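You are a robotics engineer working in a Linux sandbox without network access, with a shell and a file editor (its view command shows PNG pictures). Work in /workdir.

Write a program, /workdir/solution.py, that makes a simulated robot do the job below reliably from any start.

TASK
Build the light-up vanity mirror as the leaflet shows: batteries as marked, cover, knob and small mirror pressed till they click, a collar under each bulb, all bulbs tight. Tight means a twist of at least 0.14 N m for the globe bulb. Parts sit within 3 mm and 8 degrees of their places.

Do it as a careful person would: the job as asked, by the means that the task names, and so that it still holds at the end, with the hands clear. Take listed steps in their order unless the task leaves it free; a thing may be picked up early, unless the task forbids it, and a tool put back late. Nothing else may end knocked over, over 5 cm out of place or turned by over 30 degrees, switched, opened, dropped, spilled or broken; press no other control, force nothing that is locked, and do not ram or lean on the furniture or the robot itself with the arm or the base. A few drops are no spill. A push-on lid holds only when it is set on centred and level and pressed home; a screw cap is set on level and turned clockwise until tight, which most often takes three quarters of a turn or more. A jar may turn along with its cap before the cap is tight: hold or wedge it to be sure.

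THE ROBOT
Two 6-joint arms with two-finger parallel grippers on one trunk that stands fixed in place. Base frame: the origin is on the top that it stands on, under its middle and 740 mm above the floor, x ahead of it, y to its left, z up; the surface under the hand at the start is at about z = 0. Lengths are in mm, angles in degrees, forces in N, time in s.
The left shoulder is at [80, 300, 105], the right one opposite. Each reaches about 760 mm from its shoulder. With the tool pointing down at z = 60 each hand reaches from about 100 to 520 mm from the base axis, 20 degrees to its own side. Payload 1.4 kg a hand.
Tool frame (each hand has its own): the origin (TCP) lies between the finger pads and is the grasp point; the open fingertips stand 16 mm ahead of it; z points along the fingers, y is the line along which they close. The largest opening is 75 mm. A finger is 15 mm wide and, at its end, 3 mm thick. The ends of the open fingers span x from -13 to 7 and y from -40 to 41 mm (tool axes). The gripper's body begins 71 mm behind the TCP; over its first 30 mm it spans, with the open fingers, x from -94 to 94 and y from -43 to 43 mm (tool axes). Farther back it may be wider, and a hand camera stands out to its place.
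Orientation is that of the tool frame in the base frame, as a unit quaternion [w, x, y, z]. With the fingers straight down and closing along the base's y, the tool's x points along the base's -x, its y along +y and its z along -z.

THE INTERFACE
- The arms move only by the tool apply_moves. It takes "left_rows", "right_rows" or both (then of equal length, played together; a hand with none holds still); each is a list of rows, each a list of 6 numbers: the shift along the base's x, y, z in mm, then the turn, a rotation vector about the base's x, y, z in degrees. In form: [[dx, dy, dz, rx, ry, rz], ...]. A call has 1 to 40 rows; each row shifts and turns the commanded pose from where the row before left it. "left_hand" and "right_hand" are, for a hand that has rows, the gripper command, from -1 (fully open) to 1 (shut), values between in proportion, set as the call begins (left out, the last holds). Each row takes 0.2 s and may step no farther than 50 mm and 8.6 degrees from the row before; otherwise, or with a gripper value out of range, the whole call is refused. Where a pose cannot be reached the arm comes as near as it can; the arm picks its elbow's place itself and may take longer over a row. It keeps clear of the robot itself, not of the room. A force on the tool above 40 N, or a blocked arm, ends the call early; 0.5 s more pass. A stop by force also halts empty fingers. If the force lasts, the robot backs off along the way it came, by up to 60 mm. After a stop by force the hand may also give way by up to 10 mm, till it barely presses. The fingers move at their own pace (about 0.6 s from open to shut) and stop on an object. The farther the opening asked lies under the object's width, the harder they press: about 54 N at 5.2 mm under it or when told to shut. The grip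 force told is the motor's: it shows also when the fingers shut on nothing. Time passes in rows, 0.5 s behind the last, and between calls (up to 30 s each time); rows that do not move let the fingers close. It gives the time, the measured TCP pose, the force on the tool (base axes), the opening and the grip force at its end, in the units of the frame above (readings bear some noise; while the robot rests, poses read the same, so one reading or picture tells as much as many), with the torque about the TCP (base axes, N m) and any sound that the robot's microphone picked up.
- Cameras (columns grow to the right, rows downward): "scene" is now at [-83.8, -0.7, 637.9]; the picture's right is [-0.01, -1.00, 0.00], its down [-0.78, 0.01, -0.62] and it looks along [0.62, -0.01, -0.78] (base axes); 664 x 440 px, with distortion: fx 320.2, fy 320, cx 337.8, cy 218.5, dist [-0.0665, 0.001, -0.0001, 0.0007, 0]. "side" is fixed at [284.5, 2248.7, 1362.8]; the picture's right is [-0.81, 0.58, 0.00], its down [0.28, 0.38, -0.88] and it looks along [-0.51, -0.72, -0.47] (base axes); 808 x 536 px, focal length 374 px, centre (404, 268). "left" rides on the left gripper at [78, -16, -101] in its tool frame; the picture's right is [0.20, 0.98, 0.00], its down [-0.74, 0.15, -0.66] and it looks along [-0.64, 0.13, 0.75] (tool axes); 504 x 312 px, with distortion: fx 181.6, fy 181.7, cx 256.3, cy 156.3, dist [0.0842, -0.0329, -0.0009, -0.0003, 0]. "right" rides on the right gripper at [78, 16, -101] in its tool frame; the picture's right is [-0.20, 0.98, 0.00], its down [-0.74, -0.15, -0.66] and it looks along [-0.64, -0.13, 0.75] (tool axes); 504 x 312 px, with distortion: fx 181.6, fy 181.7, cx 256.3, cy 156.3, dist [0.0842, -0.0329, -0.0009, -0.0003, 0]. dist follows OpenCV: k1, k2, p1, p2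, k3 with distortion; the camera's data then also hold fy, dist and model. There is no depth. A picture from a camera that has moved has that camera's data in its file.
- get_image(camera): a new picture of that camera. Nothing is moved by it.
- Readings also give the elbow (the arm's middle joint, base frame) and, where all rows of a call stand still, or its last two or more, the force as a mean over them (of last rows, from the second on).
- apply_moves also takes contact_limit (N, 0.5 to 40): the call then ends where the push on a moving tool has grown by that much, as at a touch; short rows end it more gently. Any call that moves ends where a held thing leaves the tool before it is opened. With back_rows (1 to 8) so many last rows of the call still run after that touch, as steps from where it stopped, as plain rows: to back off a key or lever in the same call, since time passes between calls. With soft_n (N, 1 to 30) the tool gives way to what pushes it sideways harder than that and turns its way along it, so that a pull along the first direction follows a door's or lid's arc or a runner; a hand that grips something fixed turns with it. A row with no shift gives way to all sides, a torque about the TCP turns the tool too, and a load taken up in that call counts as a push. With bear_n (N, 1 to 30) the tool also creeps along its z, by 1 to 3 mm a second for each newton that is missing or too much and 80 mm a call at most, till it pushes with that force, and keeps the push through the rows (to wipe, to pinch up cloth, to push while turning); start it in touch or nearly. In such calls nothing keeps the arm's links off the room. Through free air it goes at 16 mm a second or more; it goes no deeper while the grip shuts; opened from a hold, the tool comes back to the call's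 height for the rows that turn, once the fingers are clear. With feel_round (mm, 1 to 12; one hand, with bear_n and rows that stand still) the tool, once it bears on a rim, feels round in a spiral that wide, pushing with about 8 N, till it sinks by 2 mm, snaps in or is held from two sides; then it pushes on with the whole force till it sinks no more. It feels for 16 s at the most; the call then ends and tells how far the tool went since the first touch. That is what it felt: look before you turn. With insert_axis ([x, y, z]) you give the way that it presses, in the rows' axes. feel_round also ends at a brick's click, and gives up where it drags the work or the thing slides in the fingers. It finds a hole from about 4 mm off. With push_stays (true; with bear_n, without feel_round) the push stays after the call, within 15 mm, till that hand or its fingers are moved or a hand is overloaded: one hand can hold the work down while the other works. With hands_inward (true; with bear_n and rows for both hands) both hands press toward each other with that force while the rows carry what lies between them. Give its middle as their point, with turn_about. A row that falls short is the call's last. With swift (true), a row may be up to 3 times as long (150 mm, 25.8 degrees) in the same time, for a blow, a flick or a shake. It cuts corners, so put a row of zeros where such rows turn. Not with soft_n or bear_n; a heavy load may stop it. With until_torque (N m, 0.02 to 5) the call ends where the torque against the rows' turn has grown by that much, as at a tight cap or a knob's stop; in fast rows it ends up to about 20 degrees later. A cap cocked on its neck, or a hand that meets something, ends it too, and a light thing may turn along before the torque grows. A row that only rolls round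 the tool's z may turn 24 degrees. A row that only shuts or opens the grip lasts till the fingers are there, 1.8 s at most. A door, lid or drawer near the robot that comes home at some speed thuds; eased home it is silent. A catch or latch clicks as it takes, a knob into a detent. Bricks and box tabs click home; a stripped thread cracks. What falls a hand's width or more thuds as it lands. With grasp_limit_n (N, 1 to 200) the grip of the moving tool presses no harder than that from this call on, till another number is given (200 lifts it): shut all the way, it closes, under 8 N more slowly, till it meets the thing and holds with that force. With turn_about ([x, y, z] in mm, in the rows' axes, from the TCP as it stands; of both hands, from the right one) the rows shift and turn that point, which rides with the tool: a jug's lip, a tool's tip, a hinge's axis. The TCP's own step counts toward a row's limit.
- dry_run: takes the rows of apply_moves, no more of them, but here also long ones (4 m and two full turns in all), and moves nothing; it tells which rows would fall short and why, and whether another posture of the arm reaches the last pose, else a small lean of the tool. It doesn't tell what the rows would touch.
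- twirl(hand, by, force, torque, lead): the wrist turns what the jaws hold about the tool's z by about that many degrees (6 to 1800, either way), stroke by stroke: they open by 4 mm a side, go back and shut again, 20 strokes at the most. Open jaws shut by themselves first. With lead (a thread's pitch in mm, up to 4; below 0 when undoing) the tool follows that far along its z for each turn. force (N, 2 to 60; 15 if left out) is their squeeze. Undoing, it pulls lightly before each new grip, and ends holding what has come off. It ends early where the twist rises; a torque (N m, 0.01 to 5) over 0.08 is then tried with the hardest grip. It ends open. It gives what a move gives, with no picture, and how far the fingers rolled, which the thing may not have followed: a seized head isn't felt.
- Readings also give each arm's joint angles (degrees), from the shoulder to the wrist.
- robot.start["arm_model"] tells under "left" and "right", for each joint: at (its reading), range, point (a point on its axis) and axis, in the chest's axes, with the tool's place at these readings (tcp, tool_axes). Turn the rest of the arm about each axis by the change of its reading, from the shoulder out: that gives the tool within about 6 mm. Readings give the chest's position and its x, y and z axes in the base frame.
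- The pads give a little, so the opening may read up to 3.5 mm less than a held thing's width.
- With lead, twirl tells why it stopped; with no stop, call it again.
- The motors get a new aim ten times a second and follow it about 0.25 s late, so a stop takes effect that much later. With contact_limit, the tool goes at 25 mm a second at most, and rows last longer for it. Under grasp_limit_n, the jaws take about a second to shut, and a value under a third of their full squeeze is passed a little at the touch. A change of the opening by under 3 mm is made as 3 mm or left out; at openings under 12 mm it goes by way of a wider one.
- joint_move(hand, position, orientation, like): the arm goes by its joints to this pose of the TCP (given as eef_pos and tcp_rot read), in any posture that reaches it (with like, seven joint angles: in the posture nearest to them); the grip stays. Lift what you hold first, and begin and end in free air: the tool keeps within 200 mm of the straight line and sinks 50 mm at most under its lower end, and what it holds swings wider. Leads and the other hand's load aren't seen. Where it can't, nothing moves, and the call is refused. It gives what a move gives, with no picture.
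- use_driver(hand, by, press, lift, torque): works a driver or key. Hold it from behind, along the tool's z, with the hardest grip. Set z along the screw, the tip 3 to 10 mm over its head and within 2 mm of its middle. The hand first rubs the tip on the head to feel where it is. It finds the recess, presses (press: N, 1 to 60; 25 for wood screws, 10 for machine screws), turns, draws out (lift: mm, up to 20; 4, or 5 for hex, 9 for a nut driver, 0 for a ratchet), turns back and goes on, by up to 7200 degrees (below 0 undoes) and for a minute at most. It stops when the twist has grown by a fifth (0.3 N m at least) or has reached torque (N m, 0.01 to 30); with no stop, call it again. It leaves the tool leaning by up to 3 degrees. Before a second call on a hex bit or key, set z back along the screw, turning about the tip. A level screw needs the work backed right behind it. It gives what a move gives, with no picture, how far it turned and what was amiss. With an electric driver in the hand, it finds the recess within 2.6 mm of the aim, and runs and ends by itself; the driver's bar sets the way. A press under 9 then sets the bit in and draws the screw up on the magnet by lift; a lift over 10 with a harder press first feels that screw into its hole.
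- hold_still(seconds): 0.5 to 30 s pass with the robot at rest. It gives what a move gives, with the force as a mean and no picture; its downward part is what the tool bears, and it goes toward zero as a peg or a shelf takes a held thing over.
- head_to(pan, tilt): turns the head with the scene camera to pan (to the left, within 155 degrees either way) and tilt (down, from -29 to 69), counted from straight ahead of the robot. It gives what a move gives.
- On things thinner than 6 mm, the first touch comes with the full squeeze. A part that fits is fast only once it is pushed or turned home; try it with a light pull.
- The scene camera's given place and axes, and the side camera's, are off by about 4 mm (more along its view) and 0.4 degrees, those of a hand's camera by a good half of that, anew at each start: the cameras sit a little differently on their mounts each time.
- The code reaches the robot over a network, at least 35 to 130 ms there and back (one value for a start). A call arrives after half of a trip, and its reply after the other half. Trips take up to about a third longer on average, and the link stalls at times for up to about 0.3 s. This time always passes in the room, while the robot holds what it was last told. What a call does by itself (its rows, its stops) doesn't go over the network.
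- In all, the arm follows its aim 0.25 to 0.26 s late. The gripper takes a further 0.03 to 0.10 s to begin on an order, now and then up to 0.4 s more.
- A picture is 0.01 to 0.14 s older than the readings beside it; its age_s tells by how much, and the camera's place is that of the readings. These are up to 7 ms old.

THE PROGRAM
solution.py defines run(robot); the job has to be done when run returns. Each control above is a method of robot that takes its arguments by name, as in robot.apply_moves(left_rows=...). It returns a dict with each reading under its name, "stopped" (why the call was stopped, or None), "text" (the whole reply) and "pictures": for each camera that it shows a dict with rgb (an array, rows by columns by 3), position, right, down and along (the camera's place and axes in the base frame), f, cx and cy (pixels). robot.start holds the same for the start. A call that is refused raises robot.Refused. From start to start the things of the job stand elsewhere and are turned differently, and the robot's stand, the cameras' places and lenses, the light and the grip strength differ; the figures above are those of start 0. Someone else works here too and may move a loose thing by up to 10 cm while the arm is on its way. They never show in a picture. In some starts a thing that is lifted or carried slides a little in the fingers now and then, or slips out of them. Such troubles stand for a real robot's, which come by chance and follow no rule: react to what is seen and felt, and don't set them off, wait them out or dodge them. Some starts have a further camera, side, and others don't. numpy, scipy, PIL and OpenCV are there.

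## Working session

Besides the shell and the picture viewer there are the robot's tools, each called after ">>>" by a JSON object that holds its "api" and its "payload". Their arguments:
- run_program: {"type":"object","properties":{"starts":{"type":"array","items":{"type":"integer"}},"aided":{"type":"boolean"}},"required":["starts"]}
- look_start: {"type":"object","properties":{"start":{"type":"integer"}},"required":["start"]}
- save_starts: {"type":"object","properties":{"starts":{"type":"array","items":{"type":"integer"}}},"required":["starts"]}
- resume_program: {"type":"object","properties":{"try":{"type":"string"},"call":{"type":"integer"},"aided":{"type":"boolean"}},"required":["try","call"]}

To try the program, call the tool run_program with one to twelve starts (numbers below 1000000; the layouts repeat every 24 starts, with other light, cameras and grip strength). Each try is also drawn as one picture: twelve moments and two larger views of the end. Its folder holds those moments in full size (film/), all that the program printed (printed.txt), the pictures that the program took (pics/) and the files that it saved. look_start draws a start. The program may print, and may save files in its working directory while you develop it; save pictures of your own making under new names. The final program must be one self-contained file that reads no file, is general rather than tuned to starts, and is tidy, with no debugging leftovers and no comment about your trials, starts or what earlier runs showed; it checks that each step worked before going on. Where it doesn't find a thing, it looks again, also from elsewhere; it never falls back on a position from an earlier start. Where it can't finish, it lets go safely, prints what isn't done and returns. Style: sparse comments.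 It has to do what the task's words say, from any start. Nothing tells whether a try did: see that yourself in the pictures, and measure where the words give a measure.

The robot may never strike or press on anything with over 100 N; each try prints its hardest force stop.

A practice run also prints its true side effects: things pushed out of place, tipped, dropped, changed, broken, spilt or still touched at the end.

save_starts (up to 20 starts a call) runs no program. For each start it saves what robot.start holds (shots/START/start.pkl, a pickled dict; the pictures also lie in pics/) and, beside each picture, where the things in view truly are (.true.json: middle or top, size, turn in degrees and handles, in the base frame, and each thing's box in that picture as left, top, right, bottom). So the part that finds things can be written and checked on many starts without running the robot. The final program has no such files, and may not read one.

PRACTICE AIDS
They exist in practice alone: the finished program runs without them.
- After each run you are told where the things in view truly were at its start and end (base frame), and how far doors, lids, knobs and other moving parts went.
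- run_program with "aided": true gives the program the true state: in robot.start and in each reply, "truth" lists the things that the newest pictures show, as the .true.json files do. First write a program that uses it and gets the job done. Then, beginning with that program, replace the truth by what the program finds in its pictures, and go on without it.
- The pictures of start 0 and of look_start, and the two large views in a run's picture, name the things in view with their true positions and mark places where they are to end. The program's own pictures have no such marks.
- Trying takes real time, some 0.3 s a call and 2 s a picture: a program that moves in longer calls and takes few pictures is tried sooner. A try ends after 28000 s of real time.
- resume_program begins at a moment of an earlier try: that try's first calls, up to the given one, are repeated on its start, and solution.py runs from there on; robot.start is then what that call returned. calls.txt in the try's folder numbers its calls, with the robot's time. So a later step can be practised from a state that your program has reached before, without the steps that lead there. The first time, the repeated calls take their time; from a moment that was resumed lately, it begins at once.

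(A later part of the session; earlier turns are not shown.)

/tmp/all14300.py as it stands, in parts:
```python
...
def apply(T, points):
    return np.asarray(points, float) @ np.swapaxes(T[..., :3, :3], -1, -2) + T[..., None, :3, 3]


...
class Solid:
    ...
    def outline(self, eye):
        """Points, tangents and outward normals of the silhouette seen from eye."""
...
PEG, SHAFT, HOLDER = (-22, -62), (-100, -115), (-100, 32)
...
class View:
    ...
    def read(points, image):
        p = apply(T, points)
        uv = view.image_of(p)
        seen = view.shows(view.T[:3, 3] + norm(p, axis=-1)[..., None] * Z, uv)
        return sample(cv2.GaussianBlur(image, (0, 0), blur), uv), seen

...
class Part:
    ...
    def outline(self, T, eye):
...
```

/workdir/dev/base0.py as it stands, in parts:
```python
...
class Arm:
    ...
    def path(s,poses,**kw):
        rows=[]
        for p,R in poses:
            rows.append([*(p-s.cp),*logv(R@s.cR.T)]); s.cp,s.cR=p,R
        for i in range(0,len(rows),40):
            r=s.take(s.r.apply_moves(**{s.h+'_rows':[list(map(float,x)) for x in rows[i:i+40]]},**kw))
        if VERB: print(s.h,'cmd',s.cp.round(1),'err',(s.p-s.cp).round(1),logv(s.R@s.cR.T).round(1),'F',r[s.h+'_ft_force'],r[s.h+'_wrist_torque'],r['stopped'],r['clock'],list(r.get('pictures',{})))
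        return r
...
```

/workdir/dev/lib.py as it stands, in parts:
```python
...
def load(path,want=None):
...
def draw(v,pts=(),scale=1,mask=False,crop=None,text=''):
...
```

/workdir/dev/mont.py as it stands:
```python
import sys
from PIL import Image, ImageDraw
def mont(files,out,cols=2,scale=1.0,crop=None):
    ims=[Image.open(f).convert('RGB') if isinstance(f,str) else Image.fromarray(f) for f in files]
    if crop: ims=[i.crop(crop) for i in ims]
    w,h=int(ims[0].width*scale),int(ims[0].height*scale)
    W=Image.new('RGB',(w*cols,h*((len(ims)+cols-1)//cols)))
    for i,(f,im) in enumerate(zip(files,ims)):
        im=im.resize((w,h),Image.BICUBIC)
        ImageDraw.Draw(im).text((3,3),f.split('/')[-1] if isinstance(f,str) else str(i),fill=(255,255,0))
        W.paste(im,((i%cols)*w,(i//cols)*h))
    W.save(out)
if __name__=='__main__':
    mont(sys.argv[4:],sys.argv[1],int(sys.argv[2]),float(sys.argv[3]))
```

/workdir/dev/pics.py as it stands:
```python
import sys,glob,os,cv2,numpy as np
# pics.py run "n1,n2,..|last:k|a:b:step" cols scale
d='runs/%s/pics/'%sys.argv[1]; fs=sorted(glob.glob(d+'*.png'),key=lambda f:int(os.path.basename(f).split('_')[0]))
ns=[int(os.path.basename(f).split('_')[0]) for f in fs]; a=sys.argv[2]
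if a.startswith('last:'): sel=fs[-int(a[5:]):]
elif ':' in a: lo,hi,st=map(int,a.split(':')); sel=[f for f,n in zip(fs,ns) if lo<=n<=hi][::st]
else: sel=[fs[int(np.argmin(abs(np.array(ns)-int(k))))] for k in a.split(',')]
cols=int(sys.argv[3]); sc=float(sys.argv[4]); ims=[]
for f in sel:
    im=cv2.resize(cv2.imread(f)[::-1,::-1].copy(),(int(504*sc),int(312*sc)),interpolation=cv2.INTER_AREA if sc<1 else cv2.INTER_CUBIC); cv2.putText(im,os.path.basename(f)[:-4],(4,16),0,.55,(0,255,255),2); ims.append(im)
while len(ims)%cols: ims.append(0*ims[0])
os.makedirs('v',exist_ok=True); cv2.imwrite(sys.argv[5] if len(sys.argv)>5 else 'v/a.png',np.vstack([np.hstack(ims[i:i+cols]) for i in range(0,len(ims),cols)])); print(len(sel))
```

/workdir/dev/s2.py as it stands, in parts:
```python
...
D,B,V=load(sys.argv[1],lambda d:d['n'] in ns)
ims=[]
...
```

```bash
cd /workdir; cut -c1-220 runs/047_start119/log.txt | sed -n '/== seat 10/,$p' | grep -v "peck\|  sight\|    go" | head -130; echo; cut -c1-220 runs/047_start114/log.txt | sed -n '/== seat 5/,/== seat 6/p' | head -120
```

```text
== seat 10 collar call 492 clock 852.9 frame [289.3 508.8  -0.4]
PLAN collar left cost 6 spread 64 tilts 1 0 [  -7.9 -322.2   17.4   -0.2    0.9] -> [-45. 138.  39.] 0s call 492
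  spot 496 0.30 [ -12.6 -316.2   17.7] t21 
PRINT trying again: the collar lies otherwise
SCAN 164 call 511 col87(171,328,17) bul78(103,383,28) bul67(-161,372,20) bul39(166,260,46)
PLAN collar left cost 11 spread 64 tilts 21 0 [ -12.3 -316.7   21.6   -1.    21.1] -> [-45. 138.  39.] 0s call 511
  spot 515 0.88 [ -11.2 -316.4   17.6] t1 
PRINT trying again: the collar lies otherwise
PLAN collar left cost 9 spread 64 tilts 1 0 [ -11.2 -316.4   17.6   -1.1    0.8] -> [-45. 138.  39.] 2s call 521
  spot 525 0.78 [ -11.3 -315.9   17.6] t2 
  spot 527 0.83 [ -11.  -315.9   17.3] t1 
  shut 43.4 z 25.6 [-0.   0.9 -0.2]
  weigh 532 [-0.1  0.1 -2.   0.6  0.2 -0. ] 0.77 42.8
  confirm 545 True 0.81 [ 1.  -1.1 -0.2] 3.1 
== seat 11 collar call 545 clock 949.2 frame [289.5 509.   -0.3]
PRINT trying again: no collar could be taken
  spot 553 0.68 [171.6 329.5  17. ] t1 
DRAG collar left [171.6 329.5  17.    0.3   0.8] [-110.    0.    0.] call 553
  SHORT 558 [1.4 2.1 7.3] tool [457.9 831.9  39.9 -16.9 143.1] tips z 27.4 F [-1.0, -0.9, 7.5] lead [0.  2.7 2.3 3.3 1.2 0.1] a [ 56.7  59.8 -44.4  34.7   6.2 -99.6]
  SHORT 559 [11.6 -2.9  7. ] tool [358.1 827.   39.6 -18.5 142.4] tips z 27.2 F [2.4, 3.4, 3.4] lead [0.9 0.7 1.4 3.6 2.  1. ] a [ 66.9  43.9 -15.1  20.5  -1.6 -90.8]
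PRINT trying again: no collar could be taken
SCAN 149 call 575 col83(72,326,19) bul76(174,259,28) bul57(102,382,28)
PLAN collar left cost 51 spread 64 tilts 39 38 [ 71.8 326.2  18.9  -0.6   1.5] -> [ -45. -138.   39.] 1s call 575
  spot 579 0.44 [ 74.4 339.5  16.7] t2 
  spot 581 0.25 [ 74.9 343.3  17.2] t3 
  shut 38.4 z 32.7 [-1.2  0.7  1.3]
PRINT trying again: no hold on the collar
SCAN 119 call 596 bul76(101,382,30) col73(66,328,19) bul58(173,259,30)
PLAN collar left cost 52 spread 64 tilts 39 38 [ 66.3 327.8  18.9   0.1   0.9] -> [ -45. -138.   39.] 1s call 596
  spot 600 0.40 [ 73.2 343.3  14.5] t2 
  spot 602 0.26 [ 73.8 347.6  13. ] t2 
PRINT trying again: the collar is gone
SCAN 120 call 614 col87(67,328,17) bul79(102,383,28) bul50(174,259,28)
PLAN collar left cost 50 spread 64 tilts 39 38 [ 66.7 328.4  17.2   0.3   0.8] -> [ -45. -138.   39.] 1s call 614
  resync left [ 0.  -0.   0.4 -0.3 -0.   0.1] lead [ 0.3  0.6  0.4 -0.5 -0.6 -1.6] 3.1s
  spot 618 0.39 [ 69.5 342.1  16.8] t2 
  spot 620 0.33 [ 72.3 351.9  15.3] t1 
  SHORT 621 [ 0.1 -0.3  3.8] tool [ 362.1  856.2   29.8 -120.1  141.4] tips z 16.0 F [-2.4, -2.9, 2.1] lead [-0.2  1.6 -0.2 -0.4  0.7  0.6] a [ 62.1  65.4 -60.3  42.7   2.5  11.1]
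  shut 38.2 z 29.6 [ 0.1 -0.3  3.8]
PRINT trying again: no hold on the collar
  resync left [-0.   0.  -0.8  0.3 -0.1  0. ] lead [-0.  -1.3  0.8 -0.5  0.1  0.1] 0.9s
SCAN 123 call 636 col88(68,328,17) bul78(175,259,28) bul75(103,383,28)
SCAN 868 call 659 col92(67,327,17) bul69(174,259,28) bul66(107,-280,29) bul66(139,-348,29) bul65(102,382,30) bul59(-161,371,20) bul47(195,-341,28)
PLAN collar left cost 53 spread 64 tilts 39 38 [ 67.3 327.3  17.3  -0.6   1. ] -> [ -45. -138.   39.] 1s call 659
  spot 664 0.47 [ 69.1 338.4  18.1] t3 
  spot 666 0.37 [ 72.9 351.9  19.7] t1 
  SHORT 667 [ 2.   1.1 10.9] tool [ 364.8  857.5   41.3 -121.7  140.4] tips z 27.7 F [0.8, 2.5, 0.7] lead [-0.3 -0.9  2.  -1.3  0.5  0.4] a [ 61.7  65.6 -63.   44.1   3.3  11.9]
  shut 37.7 z 30.0 [ 2.   1.1 10.9]
PRINT trying again: no hold on the collar
SCAN 123 call 682 bul81(102,383,28) col70(67,328,17) bul63(174,259,28)
RELAY collar left cost 53 spread 64 tilts 39 38 [ 67.4 328.4  17.2   0.5   1. ] -> [  16.8 -358.3   17. ] 1s call 682
  spot 686 0.64 [ 67.4 334.7  18.6] t1 
  spot 688 0.82 [ 66.4 337.2  20.4] t1 
  shut 42.2 z 32.3 [ 1.9 -0.2  1.3]
  weigh 693 [ 3.6  0.3  0.6  0.2  1.1 -0.2] 0.84 41.7
  weigh 695 [ 3.8  0.2  0.2  0.1  0.9 -0.2] 0.82 41.7
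PLAN collar left cost 5 spread 64 tilts 0 0 [  17.  -358.3   17.    -8.6    0. ] -> [ -45. -138.   39.] 1s call 700
  spot 704 0.76 [  17.3 -358.6   17.3] t1 
  spot 706 0.86 [  16.7 -358.9   16.6] t1 
  shut 42.5 z 24.8 [-0.3 -0.7 -1.6]
  weigh 711 [-0.7  0.2 -1.4  0.2  0.9 -0.1] 0.85 41.8
  confirm 724 True 0.67 [0.1 0.5 0.1] 0.5 
== seat 12 bulb call 724 clock 1285.9 frame [290.  508.   -0.5] [[29, 33, 19, 45, 50, 39], [0, -9, -8, 6, 3, 0]] [[25, 35, 25, 45, 46, 28], [3, -10, 12, -11, -8, 2]]
RELAY bulb left cost 35 spread 60 tilts 0 0 [ 140.3 -346.4   28.6   13.6   74. ] -> [ -42.4 -356.7   28. ] 46s call 724
  spot 728 0.89 [ 129.1 -349.1   25.4] t74 
  spot 730 0.72 [ 130.  -348.3   23.6] t72 
  shut 39.1 z 31.4 [ 0.1  0.6 -0.3]
  weigh 735 [ 0.3  0.2 -0.5 -0.  -0.8  0.4] 0.59 38.9
  weigh 737 [ 0.6  0.1 -1.1 -0.  -0.9  0.4] 0.54 38.9
PLAN bulb left cost 32 spread 60 tilts 33 40 [ -42.4 -356.7   28.  -119.5   73.5] -> [ 97. 138.  78.] 1s call 742
  spot 746 0.86 [ -36.1 -344.3   24.5] t74 
  spot 748 0.82 [ -35.7 -344.3   24.9] t73 
  shut 39.3 z 29.7 [-1.   1.5 -0.8]
  weigh 753 [-0.6  0.1 -1.3 -1.2 -7.8  0.6] 0.66 38.9
  confirm 771 True 0.71 [-0.1 -0.6  0.8] 0.5 
  screw True 1150 idle 0.03 8 10 5 11 0 5 2 21 30 37 
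MB 392
== seat 13 bulb call 831 clock 1535.3 frame [290.7 509.6  -0.5]
PLAN bulb left cost 35 spread 60 tilts 31 45 [ 106.8 -280.4   29.3 -109.8   72.9] -> [  97. -138.   78.] 0s call 831
  resync left [ 0.   0.2 -0.8  0.7 -0.   0. ] lead [-0.2  1.2 -1.4  1.2  0.1 -0.1] 1.3s
  spot 835 0.73 [ 111.9 -268.9   24.1] t73 
  spot 837 0.77 [ 111.9 -268.8   24. ] t73 
  shut 38.9 z 31.9 [-1.6 -0.8  2.8]
  weigh 842 [ 0.5  0.   0.2  0.2  1.6 -0.8] 0.69 38.9
  confirm 855 True 0.57 [0.3 0.7 0.9] 3.6 
  screw True 1150 idle 0.01 4 6 6 10 8 -3 32 43 40 
== seat 14 bulb call 910 clock 1715.8 frame [290.9 509.1  -0.4]
PLAN bulb left cost 37 spread 60 tilts 23 50 [ 194.6 -340.6   28.1 -105.2   73.4] -> [ 26. 138.  78.] 42s call 910
  spot 914 0.77 [ 194.6 -328.1   23.9] t71 
PRINT trying again: out of reach
  resync right [-0.2 -0.3  0.3 -0.2 -0.4 -0.1] lead [ 0.3 -0.2  0.2 -0.3 -0.5  0.2] 0.8s
SCAN 117 call 926 bul81(101,382,29) bul65(173,259,29)
PLAN bulb left cost 37 spread 60 tilts 27 45 [ 194.1 -340.2   28.2 -104.5   70.7] -> [ 26. 138.  78.] 43s call 926
  spot 931 0.83 [ 194.8 -327.2   25. ] t74 
  spot 933 0.82 [ 195.  -327.9   25.5] t74 
  shut 39.3 z 30.8 [-1.4  0.5 -0. ]
  weigh 938 [ 0.8  0.  -0.6 -0.6 -0.2  0.3] 0.71 38.9
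  confirm 952 True 0.59 [-0.1  0.8 -0.7] 1.8 
  screw True 1185 idle 0.03 6 5 6 4 6 1 16 16 40 37 
== seat 15 bulb call 1012 clock 2000.1 frame [291.2 509.1  -0.4]
RELAY bulb left cost 63 spread 51 tilts 38 39 [ 172.5  258.7   29.1 -132.5   72.7] -> [-199.7   83.9   20. ] 12s call 1012
  spot 1016 0.74 [182.  271.5  26.9] t75 
  spot 1018 0.68 [182.4 267.8  24.8] t74 
  shut 38.9 z 34.3 [-1.2 -0.6 -0.8]
  weigh 1023 [-1.4  0.4 -4.   0.4  3.   0.4] 0.37 38.9
  weigh 1025 [-1.2 -0.3 -2.7  0.1  0.6  0.5] 0.35 38.9
PLAN bulb left cost 26 spread 60 tilts 33 40 [-199.7   83.9   20.  -149.6   73.5] -> [  26. -138.   78.] 0s call 1030
  spot 1034 0.73 [-187.5   87.1   16.2] t73 
  spot 1036 0.63 [-187.8   87.2   16.7] t73 
  shut 39.3 z 21.7 [-1.7  0.9 -0.1]
  weigh 1041 [ 1.8  0.2 -0.5  0.  -0.3  0.5] 0.57 38.9
  confirm 1055 True 0.59 [0.3 0.  0.9] 0.5 
  screw True 1150 idle 0.08 10 7 2 3 3 8 38 40 40 
== seat 16 bulb call 1110 clock 2223.3 frame [291.1 508.5  -0.4]
RELAY bulb left cost 62 spread 51 tilts 38 13 [101.  382.2  29.2 -16.7  73.4] -> [ -44.2 -357.1   28. ] 10s call 1110
  spot 1114 0.77 [ 90.1 386.8  24.5] t73 
  spot 1116 0.72 [ 90.1 388.2  26.1] t74 
  shut 38.9 z 38.5 [-0.3 -0.6  2.6]
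  weigh 1121 [ 0.1 -0.2 -0.  -0.5  1.6  0.7] 0.62 38.9
  weigh 1123 [ 0.  -0.   0.2 -0.9  1.4  0.2] 0.54 38.9
PLAN bulb left cost 29 spread 60 tilts 33 40 [ -44.2 -357.1   28.   146.6   73.5] -> [-45. 138.  78.] 0s call 1128
  spot 1132 0.84 [ -31.7 -350.6   24.7] t74 
  spot 1134 0.80 [ -31.5 -351.1   25.1] t73 
  shut 39.3 z 30.3 [ 0.2 -0.6 -0.1]
  weigh 1139 [ 1.5 -0.1 -2.5 -0.5 -0.7 -0. ] 0.68 38.9
  confirm 1153 True 0.65 [-0.5  1.  -1.2] 1.7 
  screw True 1185 idle 0.02 1 8 9 4 9 9 31 17 24 37 
== seat 17 bulb call 1213 clock 2464.4 frame [290.6 508.5  -0.3]
RELAY bulb left cost 53 spread 51 tilts 32 25 [-160.8  372.2   20.2  106.6   72.2] -> [ -44.7 -357.    28. ] 15s call 1213
  spot 1217 0.73 [-155.6  360.9   16.1] t73 

== seat 5 small mirror call 374 clock 726.6 frame [299.7 515.8  -0.9]
PLAN small mirror left cost 11 spread 75 tilts 13 0 [ 141.2 -443.1   15.2    5.1   13. ] -> [-22. -62.  40.] 0s call 374
  spot 378 0.56 [ 139.8 -436.    12. ] t1 
  spot 380 0.56 [ 139.8 -437.9   12.1] t1 
  shut 55.1 z 25.9 [ 0.1 -0.5  2.3]
  weigh 385 [-0.8  1.2  1.6 -3.5 -1.1 -0.4] 0.67 54.7
  sight 387 [-21.5 -61.9  71.6] lean 3.0  | 127/157 0.75
  sight 389 [-23.1 -62.7  56.3] lean 1.7  | 127/157 0.77
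    peck 2 [-22. -62.  49.] -> [-23.7 -62.7  42.2 -29.9   1.8] [-0.3, -0.7, 0.2]
    go [-23.5 -62.4  41.9 -29.9   0.1] [3.5, 1.5, 3.2]
  sight 393 [-23.5 -62.4  41.8] lean 0.9  | 114/143 0.75
  press NO CLICK 6 [-24.6 -62.6  41.3 -29.6   1. ]
  sight 401 [-23.8 -63.2  41.8] lean 2.2  | 112/143 0.72
  confirm 406 True 0.37 [-1.3 -1.1 -0.4] 3.8 
  press NO CLICK 6 tips
  press NO CLICK 6 tips
PRINT trying again: the small mirror is not home
  resync right [-0.1 -0.3 -0.1 -0.4 -0.2 -0.2] lead [-0.  -0.1  0.1 -0.4 -0.2 -0.1] 0.8s
SCAN 115 call 444 bul60(-241,381,21) col59(-21,287,25)
PLAN small mirror left cost 4 spread 75 tilts 0 0 [-22.4 -62.3  42.  -29.9   0. ] -> [-22. -62.  40.] 0s call 444
  spot 448 0.49 [-33.9 -64.2  36.4] t1 
  spot 450 0.52 [-32.7 -63.7  37.8] t14 
  shut 55.4 z 51.0 [-0.3  0.4  1.3]
  weigh 455 [ 2.   0.9 -2.4  2.3  5.1 -0.2] 0.55 55.4
  sight 457 [-22.7 -63.3  71.2] lean 1.9  | 129/148 0.56
  sight 459 [-22.8 -64.3  60.8] lean 4.3  | 130/147 0.78
    peck 2 [-22. -62.  49.] -> [-21.3 -63.   48.7 -60.    0.9] [-2.3, 0.4, 4.7]
    peck 2 [-22.  -61.5  48.7] -> [-22.  -60.4  48.7 -59.9   0.7] [-2.8, -3.0, 6.7]
    peck 2 [-22.  -62.   48.7] -> [-21.6 -61.6  48.8 -59.7   0.4] [-2.9, -1.9, 5.6]
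    peck 2 [-23.  -62.5  48.7] -> [-22.6 -63.   48.9 -60.4   0.9] [-1.6, -0.8, 6.0]
    peck 2 [-21.  -61.5  48.7] -> [-20.4 -62.   48.8 -60.    0.4] [-3.2, -0.4, 6.6]
  sight 472 [-21.5 -62.2  60.4] lean 0.2  | 127/146 0.81
    peck 3 [-23.  -62.   48.7] -> [-22.4 -62.2  48.9 -59.8   0.6] [-2.4, -1.5, 6.1]
    peck 3 [-20.5 -60.5  48.7] -> [-20.4 -59.9  48.8 -60.    0.6] [-1.4, -1.8, 5.1]
    peck 5 [-23.  -61.5  48.7] -> [-23.2 -61.   48.8 -59.8   0.6] [-2.2, -1.4, 6.2]
    peck 2 [-21.  -61.   48.7] -> [-20.7 -61.   48.9 -60.    0.6] [-3.0, -1.8, 6.9]
    peck 7 [-23.5 -63.   48.7] -> [-25.3 -62.   49.  -59.9   0.5] [-2.0, -1.0, 5.6]
  sight 495 [-22.2 -62.4  61.4] lean 0.4  | 130/148 0.80
    peck 2 [-22.5 -63.5  48.7] -> [-22.2 -63.8  49.1 -59.9   1. ] [-1.7, -0.3, 5.5]
    peck 2 [-21.  -62.5  48.7] -> [-21.  -62.7  49.2 -60.    0.6] [-2.5, -1.0, 4.8]
    peck 2 [-24.  -63.   48.7] -> [-25.  -62.8  49.5 -60.    0.6] [-2.9, -1.9, 5.6]
    peck 2 [-22.  -61.   48.7] -> [-21.3 -62.   49.4 -60.1   0.4] [-4.0, -2.2, 5.8]
    peck 2 [-23.5 -62.   48.7] -> [-23.1 -61.4  49.2 -59.9   0.6] [-2.3, -2.1, 5.9]
  sight 508 [-21.  -63.   61.6] lean 0.3  | 129/145 0.79
    peck 2 [-19.5 -61.   48.7] -> [-19.6 -60.6  49.1 -59.9   1.1] [-2.9, -0.8, 4.5]
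    peck 7 [-23.5 -64.   48.7] -> [-22.5 -63.1  49.2 -59.8   0.7] [-1.6, -1.3, 6.1]
    peck 7 [-22.  -60.   48.7] -> [-21.9 -58.5  49.2 -60.    0.3] [-1.9, -0.6, 7.2]
    peck 2 [-21.5 -60.   48.7] -> [-21.4 -60.1  49.  -60.    0.6] [-1.8, -1.3, 5.9]
    peck 6 [-23.5 -64.   48.7] -> [-23.5 -63.3  49.1 -60.    0.3] [-2.3, -1.6, 6.1]
  sight 535 [-21.7 -63.   59.5] lean 2.2  | 126/145 0.77
PRINT trying again: the small mirror does not go in
SCAN 114 call 552 sma57(-42,-65,39)
PLAN small mirror left cost 5 spread 75 tilts 1 0 [-42.  -65.   39.6   0.8   1. ] -> [-22. -62.  40.] 1s call 552
  spot 556 0.58 [-38.9 -67.2  36.4] t0 
  spot 558 0.52 [-38.3 -67.1  38.2] t2 
  shut 55.1 z 50.3 [-1.   0.2  0.4]
  weigh 563 [ 1.4  0.5 -3.8 -2.6 -7.3  0.5] 0.72 54.7
  sight 565 [-21.4 -61.5  72.1] lean 0.9  | 128/154 0.70
  sight 567 [-22.9 -62.1  58.7] lean 0.4  | 120/148 0.73
    peck 2 [-22. -62.  49.] -> [-22.1 -62.2  47.5  59.7   0.6] [-1.8, -2.1, 3.9]
    peck 7 [-21.  -61.5  47.7] -> [-20.3 -62.2  47.6  60.    0.5] [-0.9, -0.8, 4.1]
    peck 5 [-21.5 -61.   47.7] -> [-20.9 -61.3  47.5  59.8   0.7] [-1.5, -0.3, 5.4]
    peck 2 [-22.  -61.   47.7] -> [-21.8 -61.3  47.4  59.9   0.7] [-0.2, -0.3, 5.0]
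    peck 2 [-22.  -62.5  47.7] -> [-21.8 -63.3  47.5  60.2   0.6] [-2.2, -0.8, 4.3]
  sight 588 [-23.1 -61.2  61.7] lean 0.3  | 125/149 0.75
    peck 2 [-23.  -61.5  47.7] -> [-22.3 -62.5  47.6  60.    0.8] [-2.1, -1.8, 4.6]
    peck 3 [-21.  -60.5  47.7] -> [-20.2 -60.5  47.4  59.5   0.7] [-2.0, -1.7, 3.9]
    peck 2 [-22.5 -60.5  47.7] -> [-21.4 -61.6  47.4  59.9   0.9] [-1.3, -0.3, 4.9]
    peck 5 [-23.  -61.   47.7] -> [-23.3 -61.6  47.8  59.7   0.9] [-2.4, -0.6, 4.7]
    peck 2 [-21.5 -60.   47.7] -> [-21.4 -60.5  47.4  60.2   0.5] [-1.8, -0.8, 5.2]
  sight 605 [-22.2 -62.3  60.3] lean 0.4  | 121/147 0.78
    peck 2 [-20.5 -62.5  47.7] -> [-20.5 -62.8  47.5  59.9   0.4] [-2.3, -1.4, 4.6]
    peck 2 [-23.5 -63.   47.7] -> [-24.3 -63.4  47.6  59.7   0.2] [-1.2, -0.4, 5.1]
    peck 5 [-19.5 -61.5  47.7] -> [-19.1 -62.7  47.9  59.8   0.6] [-1.4, -0.8, 4.6]
    peck 7 [-22.5 -60.   47.7] -> [-22.9 -59.4  47.9  59.9   0.7] [-1.8, -1.8, 5.1]
    peck 4 [-19.5 -61.   47.7] -> [-19.  -62.1  48.   60.1   0.8] [-2.3, -1.1, 5.0]
  sight 628 [-21.3 -61.9  60.7] lean 0.7  | 120/146 0.75
    peck 2 [-22.5 -63.5  47.7] -> [-22.4 -63.6  47.   60.1   0.7] [-2.7, -2.0, 5.3]
    peck 7 [-20.5 -59.5  47.7] -> [-19.9 -58.9  47.1  59.8   0.3] [-1.6, -0.5, 5.1]
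    peck 2 [-23.5 -62.   47.7] -> [-23.7 -62.2  47.2  59.9   0.2] [-1.9, -0.2, 4.6]
    peck 5 [-21.  -63.   47.7] -> [-20.6 -62.7  47.1  60.1   0.7] [-1.0, -1.6, 5.1]
    peck 2 [-21.5 -59.5  47.7] -> [-21.3 -60.2  47.3  59.7   0.3] [-2.9, -1.7, 5.0]
  sight 649 [-22.3 -63.1  60. ] lean 0.5  | 118/148 0.75
PRINT trying again: the small mirror does not go in
SCAN 114 call 666 sma74(-44,-66,43)
PLAN small mirror left cost 7 spread 75 tilts 10 0 [-44.1 -66.1  43.3  -2.2  10.3] -> [-22. -62.  40.] 1s call 666
  spot 670 0.48 [-41.9 -67.3  36.1] t10 
  spot 672 0.63 [-44.  -66.6  42.9] t7 
  shut 55.1 z 54.3 [-0.5 -0.9  0.1]
  weigh 677 [ 0.3 -0.1 -1.1  1.9 -4.3  0.2] 0.69 55.1
  sight 679 [-22.8 -62.2  70.1] lean 0.1  | 124/161 0.75
  sight 681 [-21.9 -62.4  57.7] lean 0.4  | 114/151 0.74
    peck 7 [-22. -62.  49.] -> [-21.9 -62.   42.4  60.1   1.3] [-1.7, -1.2, 2.5]
    go [-21.9 -62.3  41.8  59.8   0.1] [2.4, 1.8, 4.7]
  sight 690 [-21.8 -62.3  42.3] lean 1.1  | 112/145 0.71
   call 694 apply_moves {'heard': 'snap'}
  press clicked 4 [-22.2 -61.1  41.2  60.1   0.8]
== seat 6 collar call 699 clock 1192.2 frame [300.2 515.6  -1. ] [[22, 31, 28, 68, 65, 43], [-2, 1, -11, 1, 0, -8]] [[38, 33, 14, 47, 48, 40], [-2, -5, -1, -16, 6, 0]]
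```

```bash
cd /workdir; python dev/pics.py 047_start114 "385,389,393,401,406,448,450,455,459,472,556,558,563,567,672,677,681,690" 4 0.95 v/a.png
```

```text
18
```

View /workdir/v/a.png

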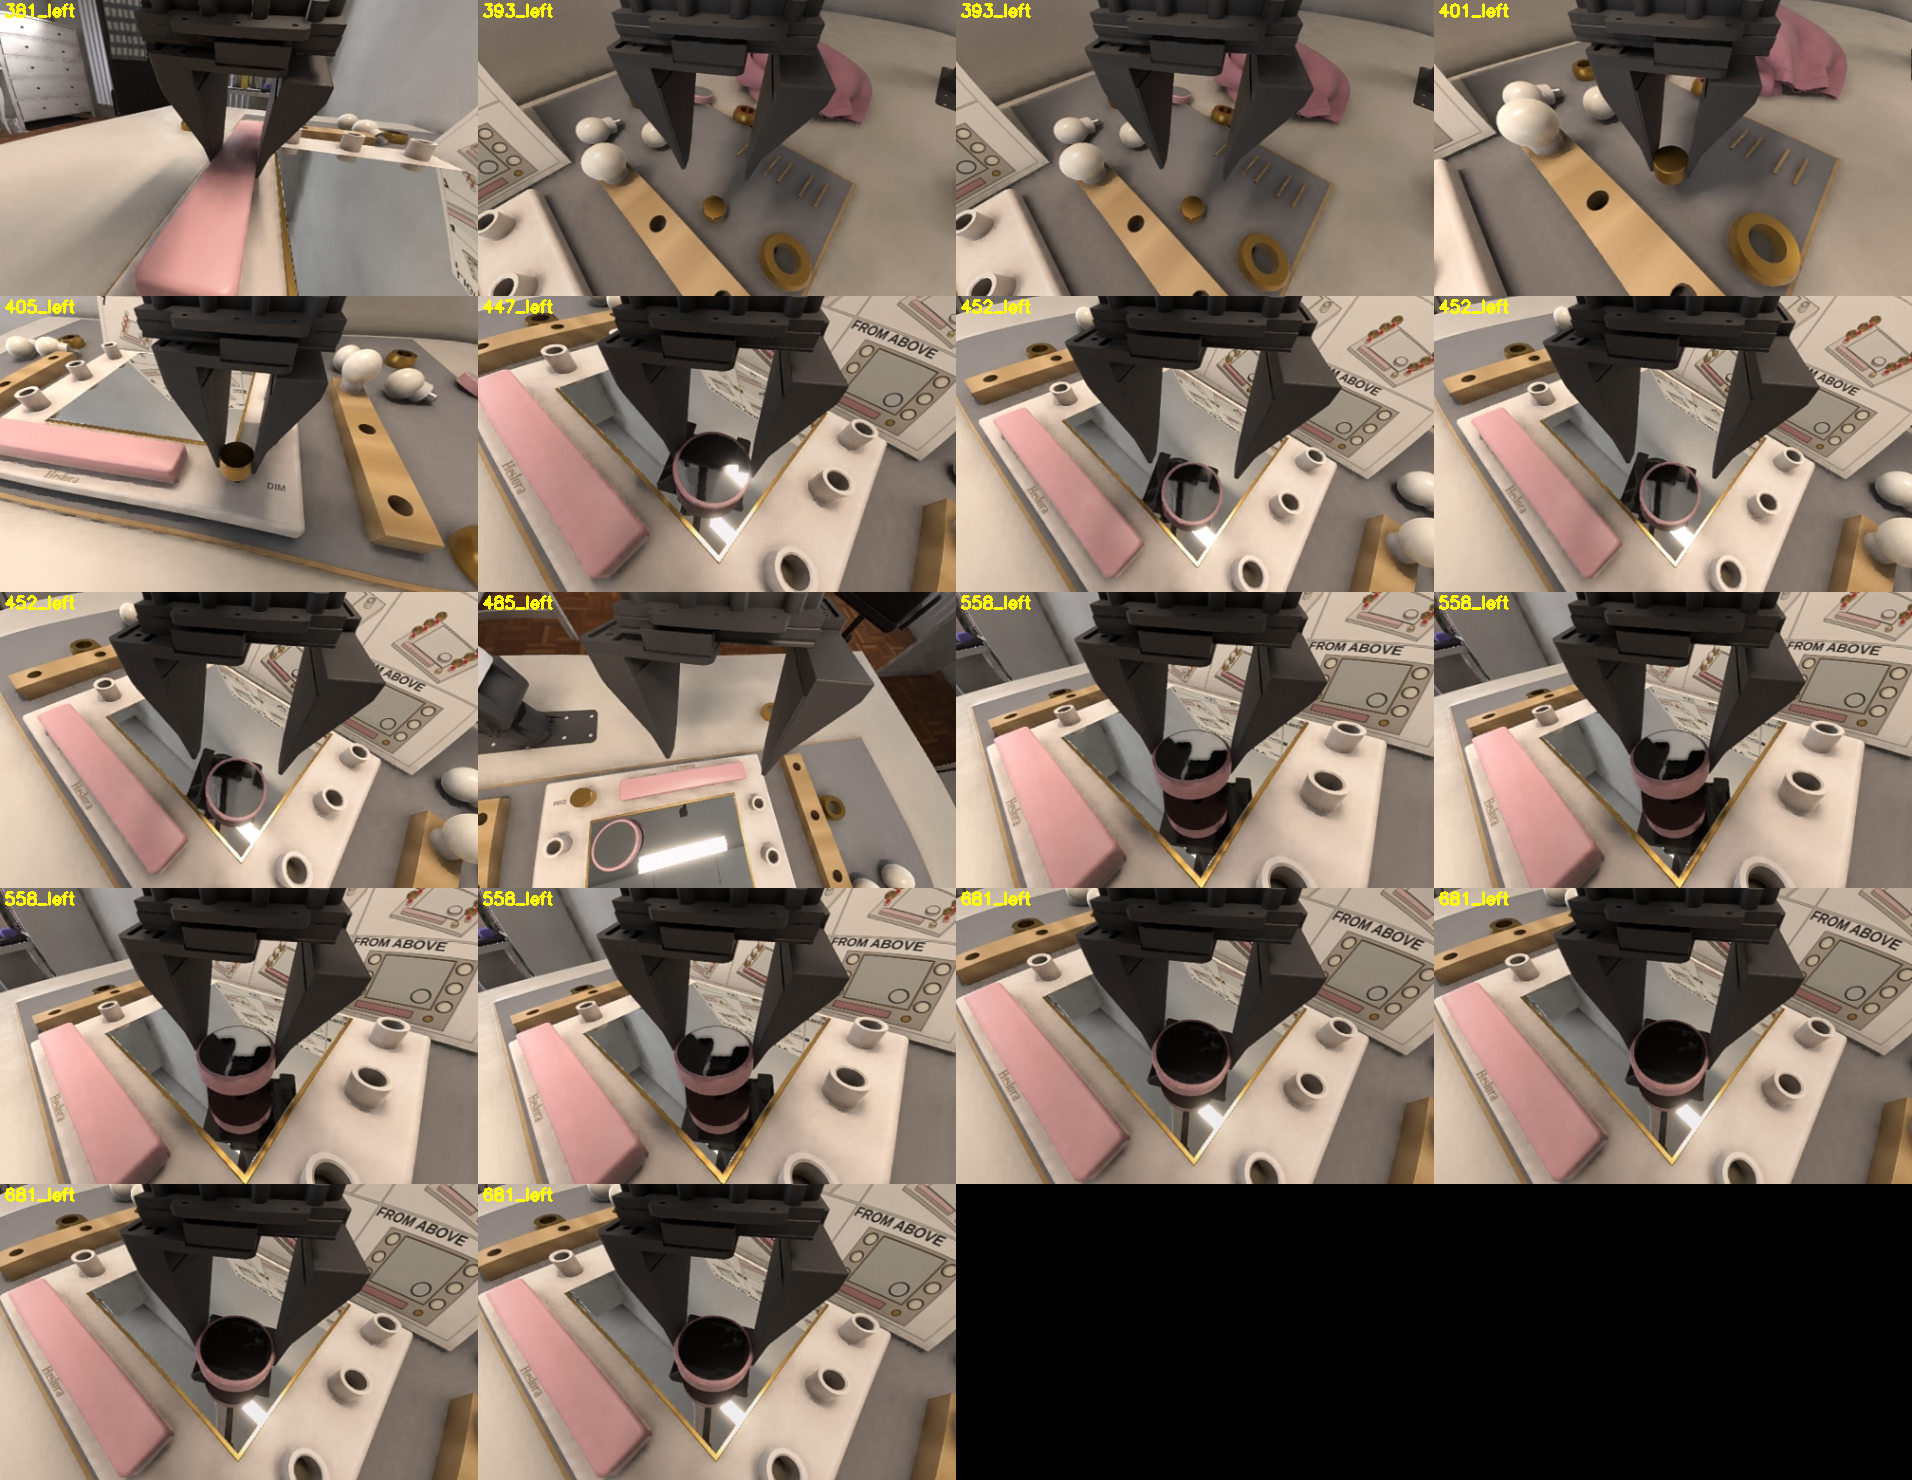

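```bash
cd /workdir; cat dev/s2.py; cat > dev/q4.py <<'E'
exec(open('dev/lib.py').read())
ns=eval(sys.argv[2]); D,B,V=load(sys.argv[1],lambda d:d['n'] in ns); ims=[]
for n in ns:
    v=V[n]; name,T,sc=v.fits[0]; p=globals()[name](v.T@T); P=p.outline(p.T,v.T[:3,3])[0]
    pts=[(P,(0,255,0))]
    if v.local is not None: pts.append((apply(v.frame,[(*PEG,42),(*PEG,32)]),(255,255,0)))
    ims.append(draw(v,pts,3,crop=(p.T[:3,3],190),text='%d %.2f %s'%(n,sc,os.path.basename(v.file))))
while len(ims)%4: ims.append(0*ims[0])
Image.fromarray(np.vstack([np.hstack(ims[i:i+4]) for i in range(0,len(ims),4)])).save('v/a.png')
E
python dev/q4.py 47/114 "[389,393,401,406,448,450,455,459,472,556,558,563,567,672,681,690]"
```

```text
exec(open('dev/lib.py').read())
ns=eval(sys.argv[2])
D,B,V=load(sys.argv[1],lambda d:d['n'] in ns)
ims=[]
for n in ns:
    v=V[n]; L=v.T@v.fits[0][1]; p=Bulb(L)
    im=draw(v,[(p.outline(L,v.T[:3,3])[0],(255,0,0))],1)
    im=np.array(im)[::-1,::-1].copy(); cv2.putText(im,'%d J3 %.0f %.2f %s'%(n,v.state[0][2],v.fits[0][2],v.local is not None),(4,16),0,.6,(255,255,0),2); ims.append(im)
while len(ims)%4: ims.append(0*ims[0])
Image.fromarray(np.vstack([np.hstack(ims[i:i+4]) for i in range(0,len(ims),4)])).save('v/a.png')
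```

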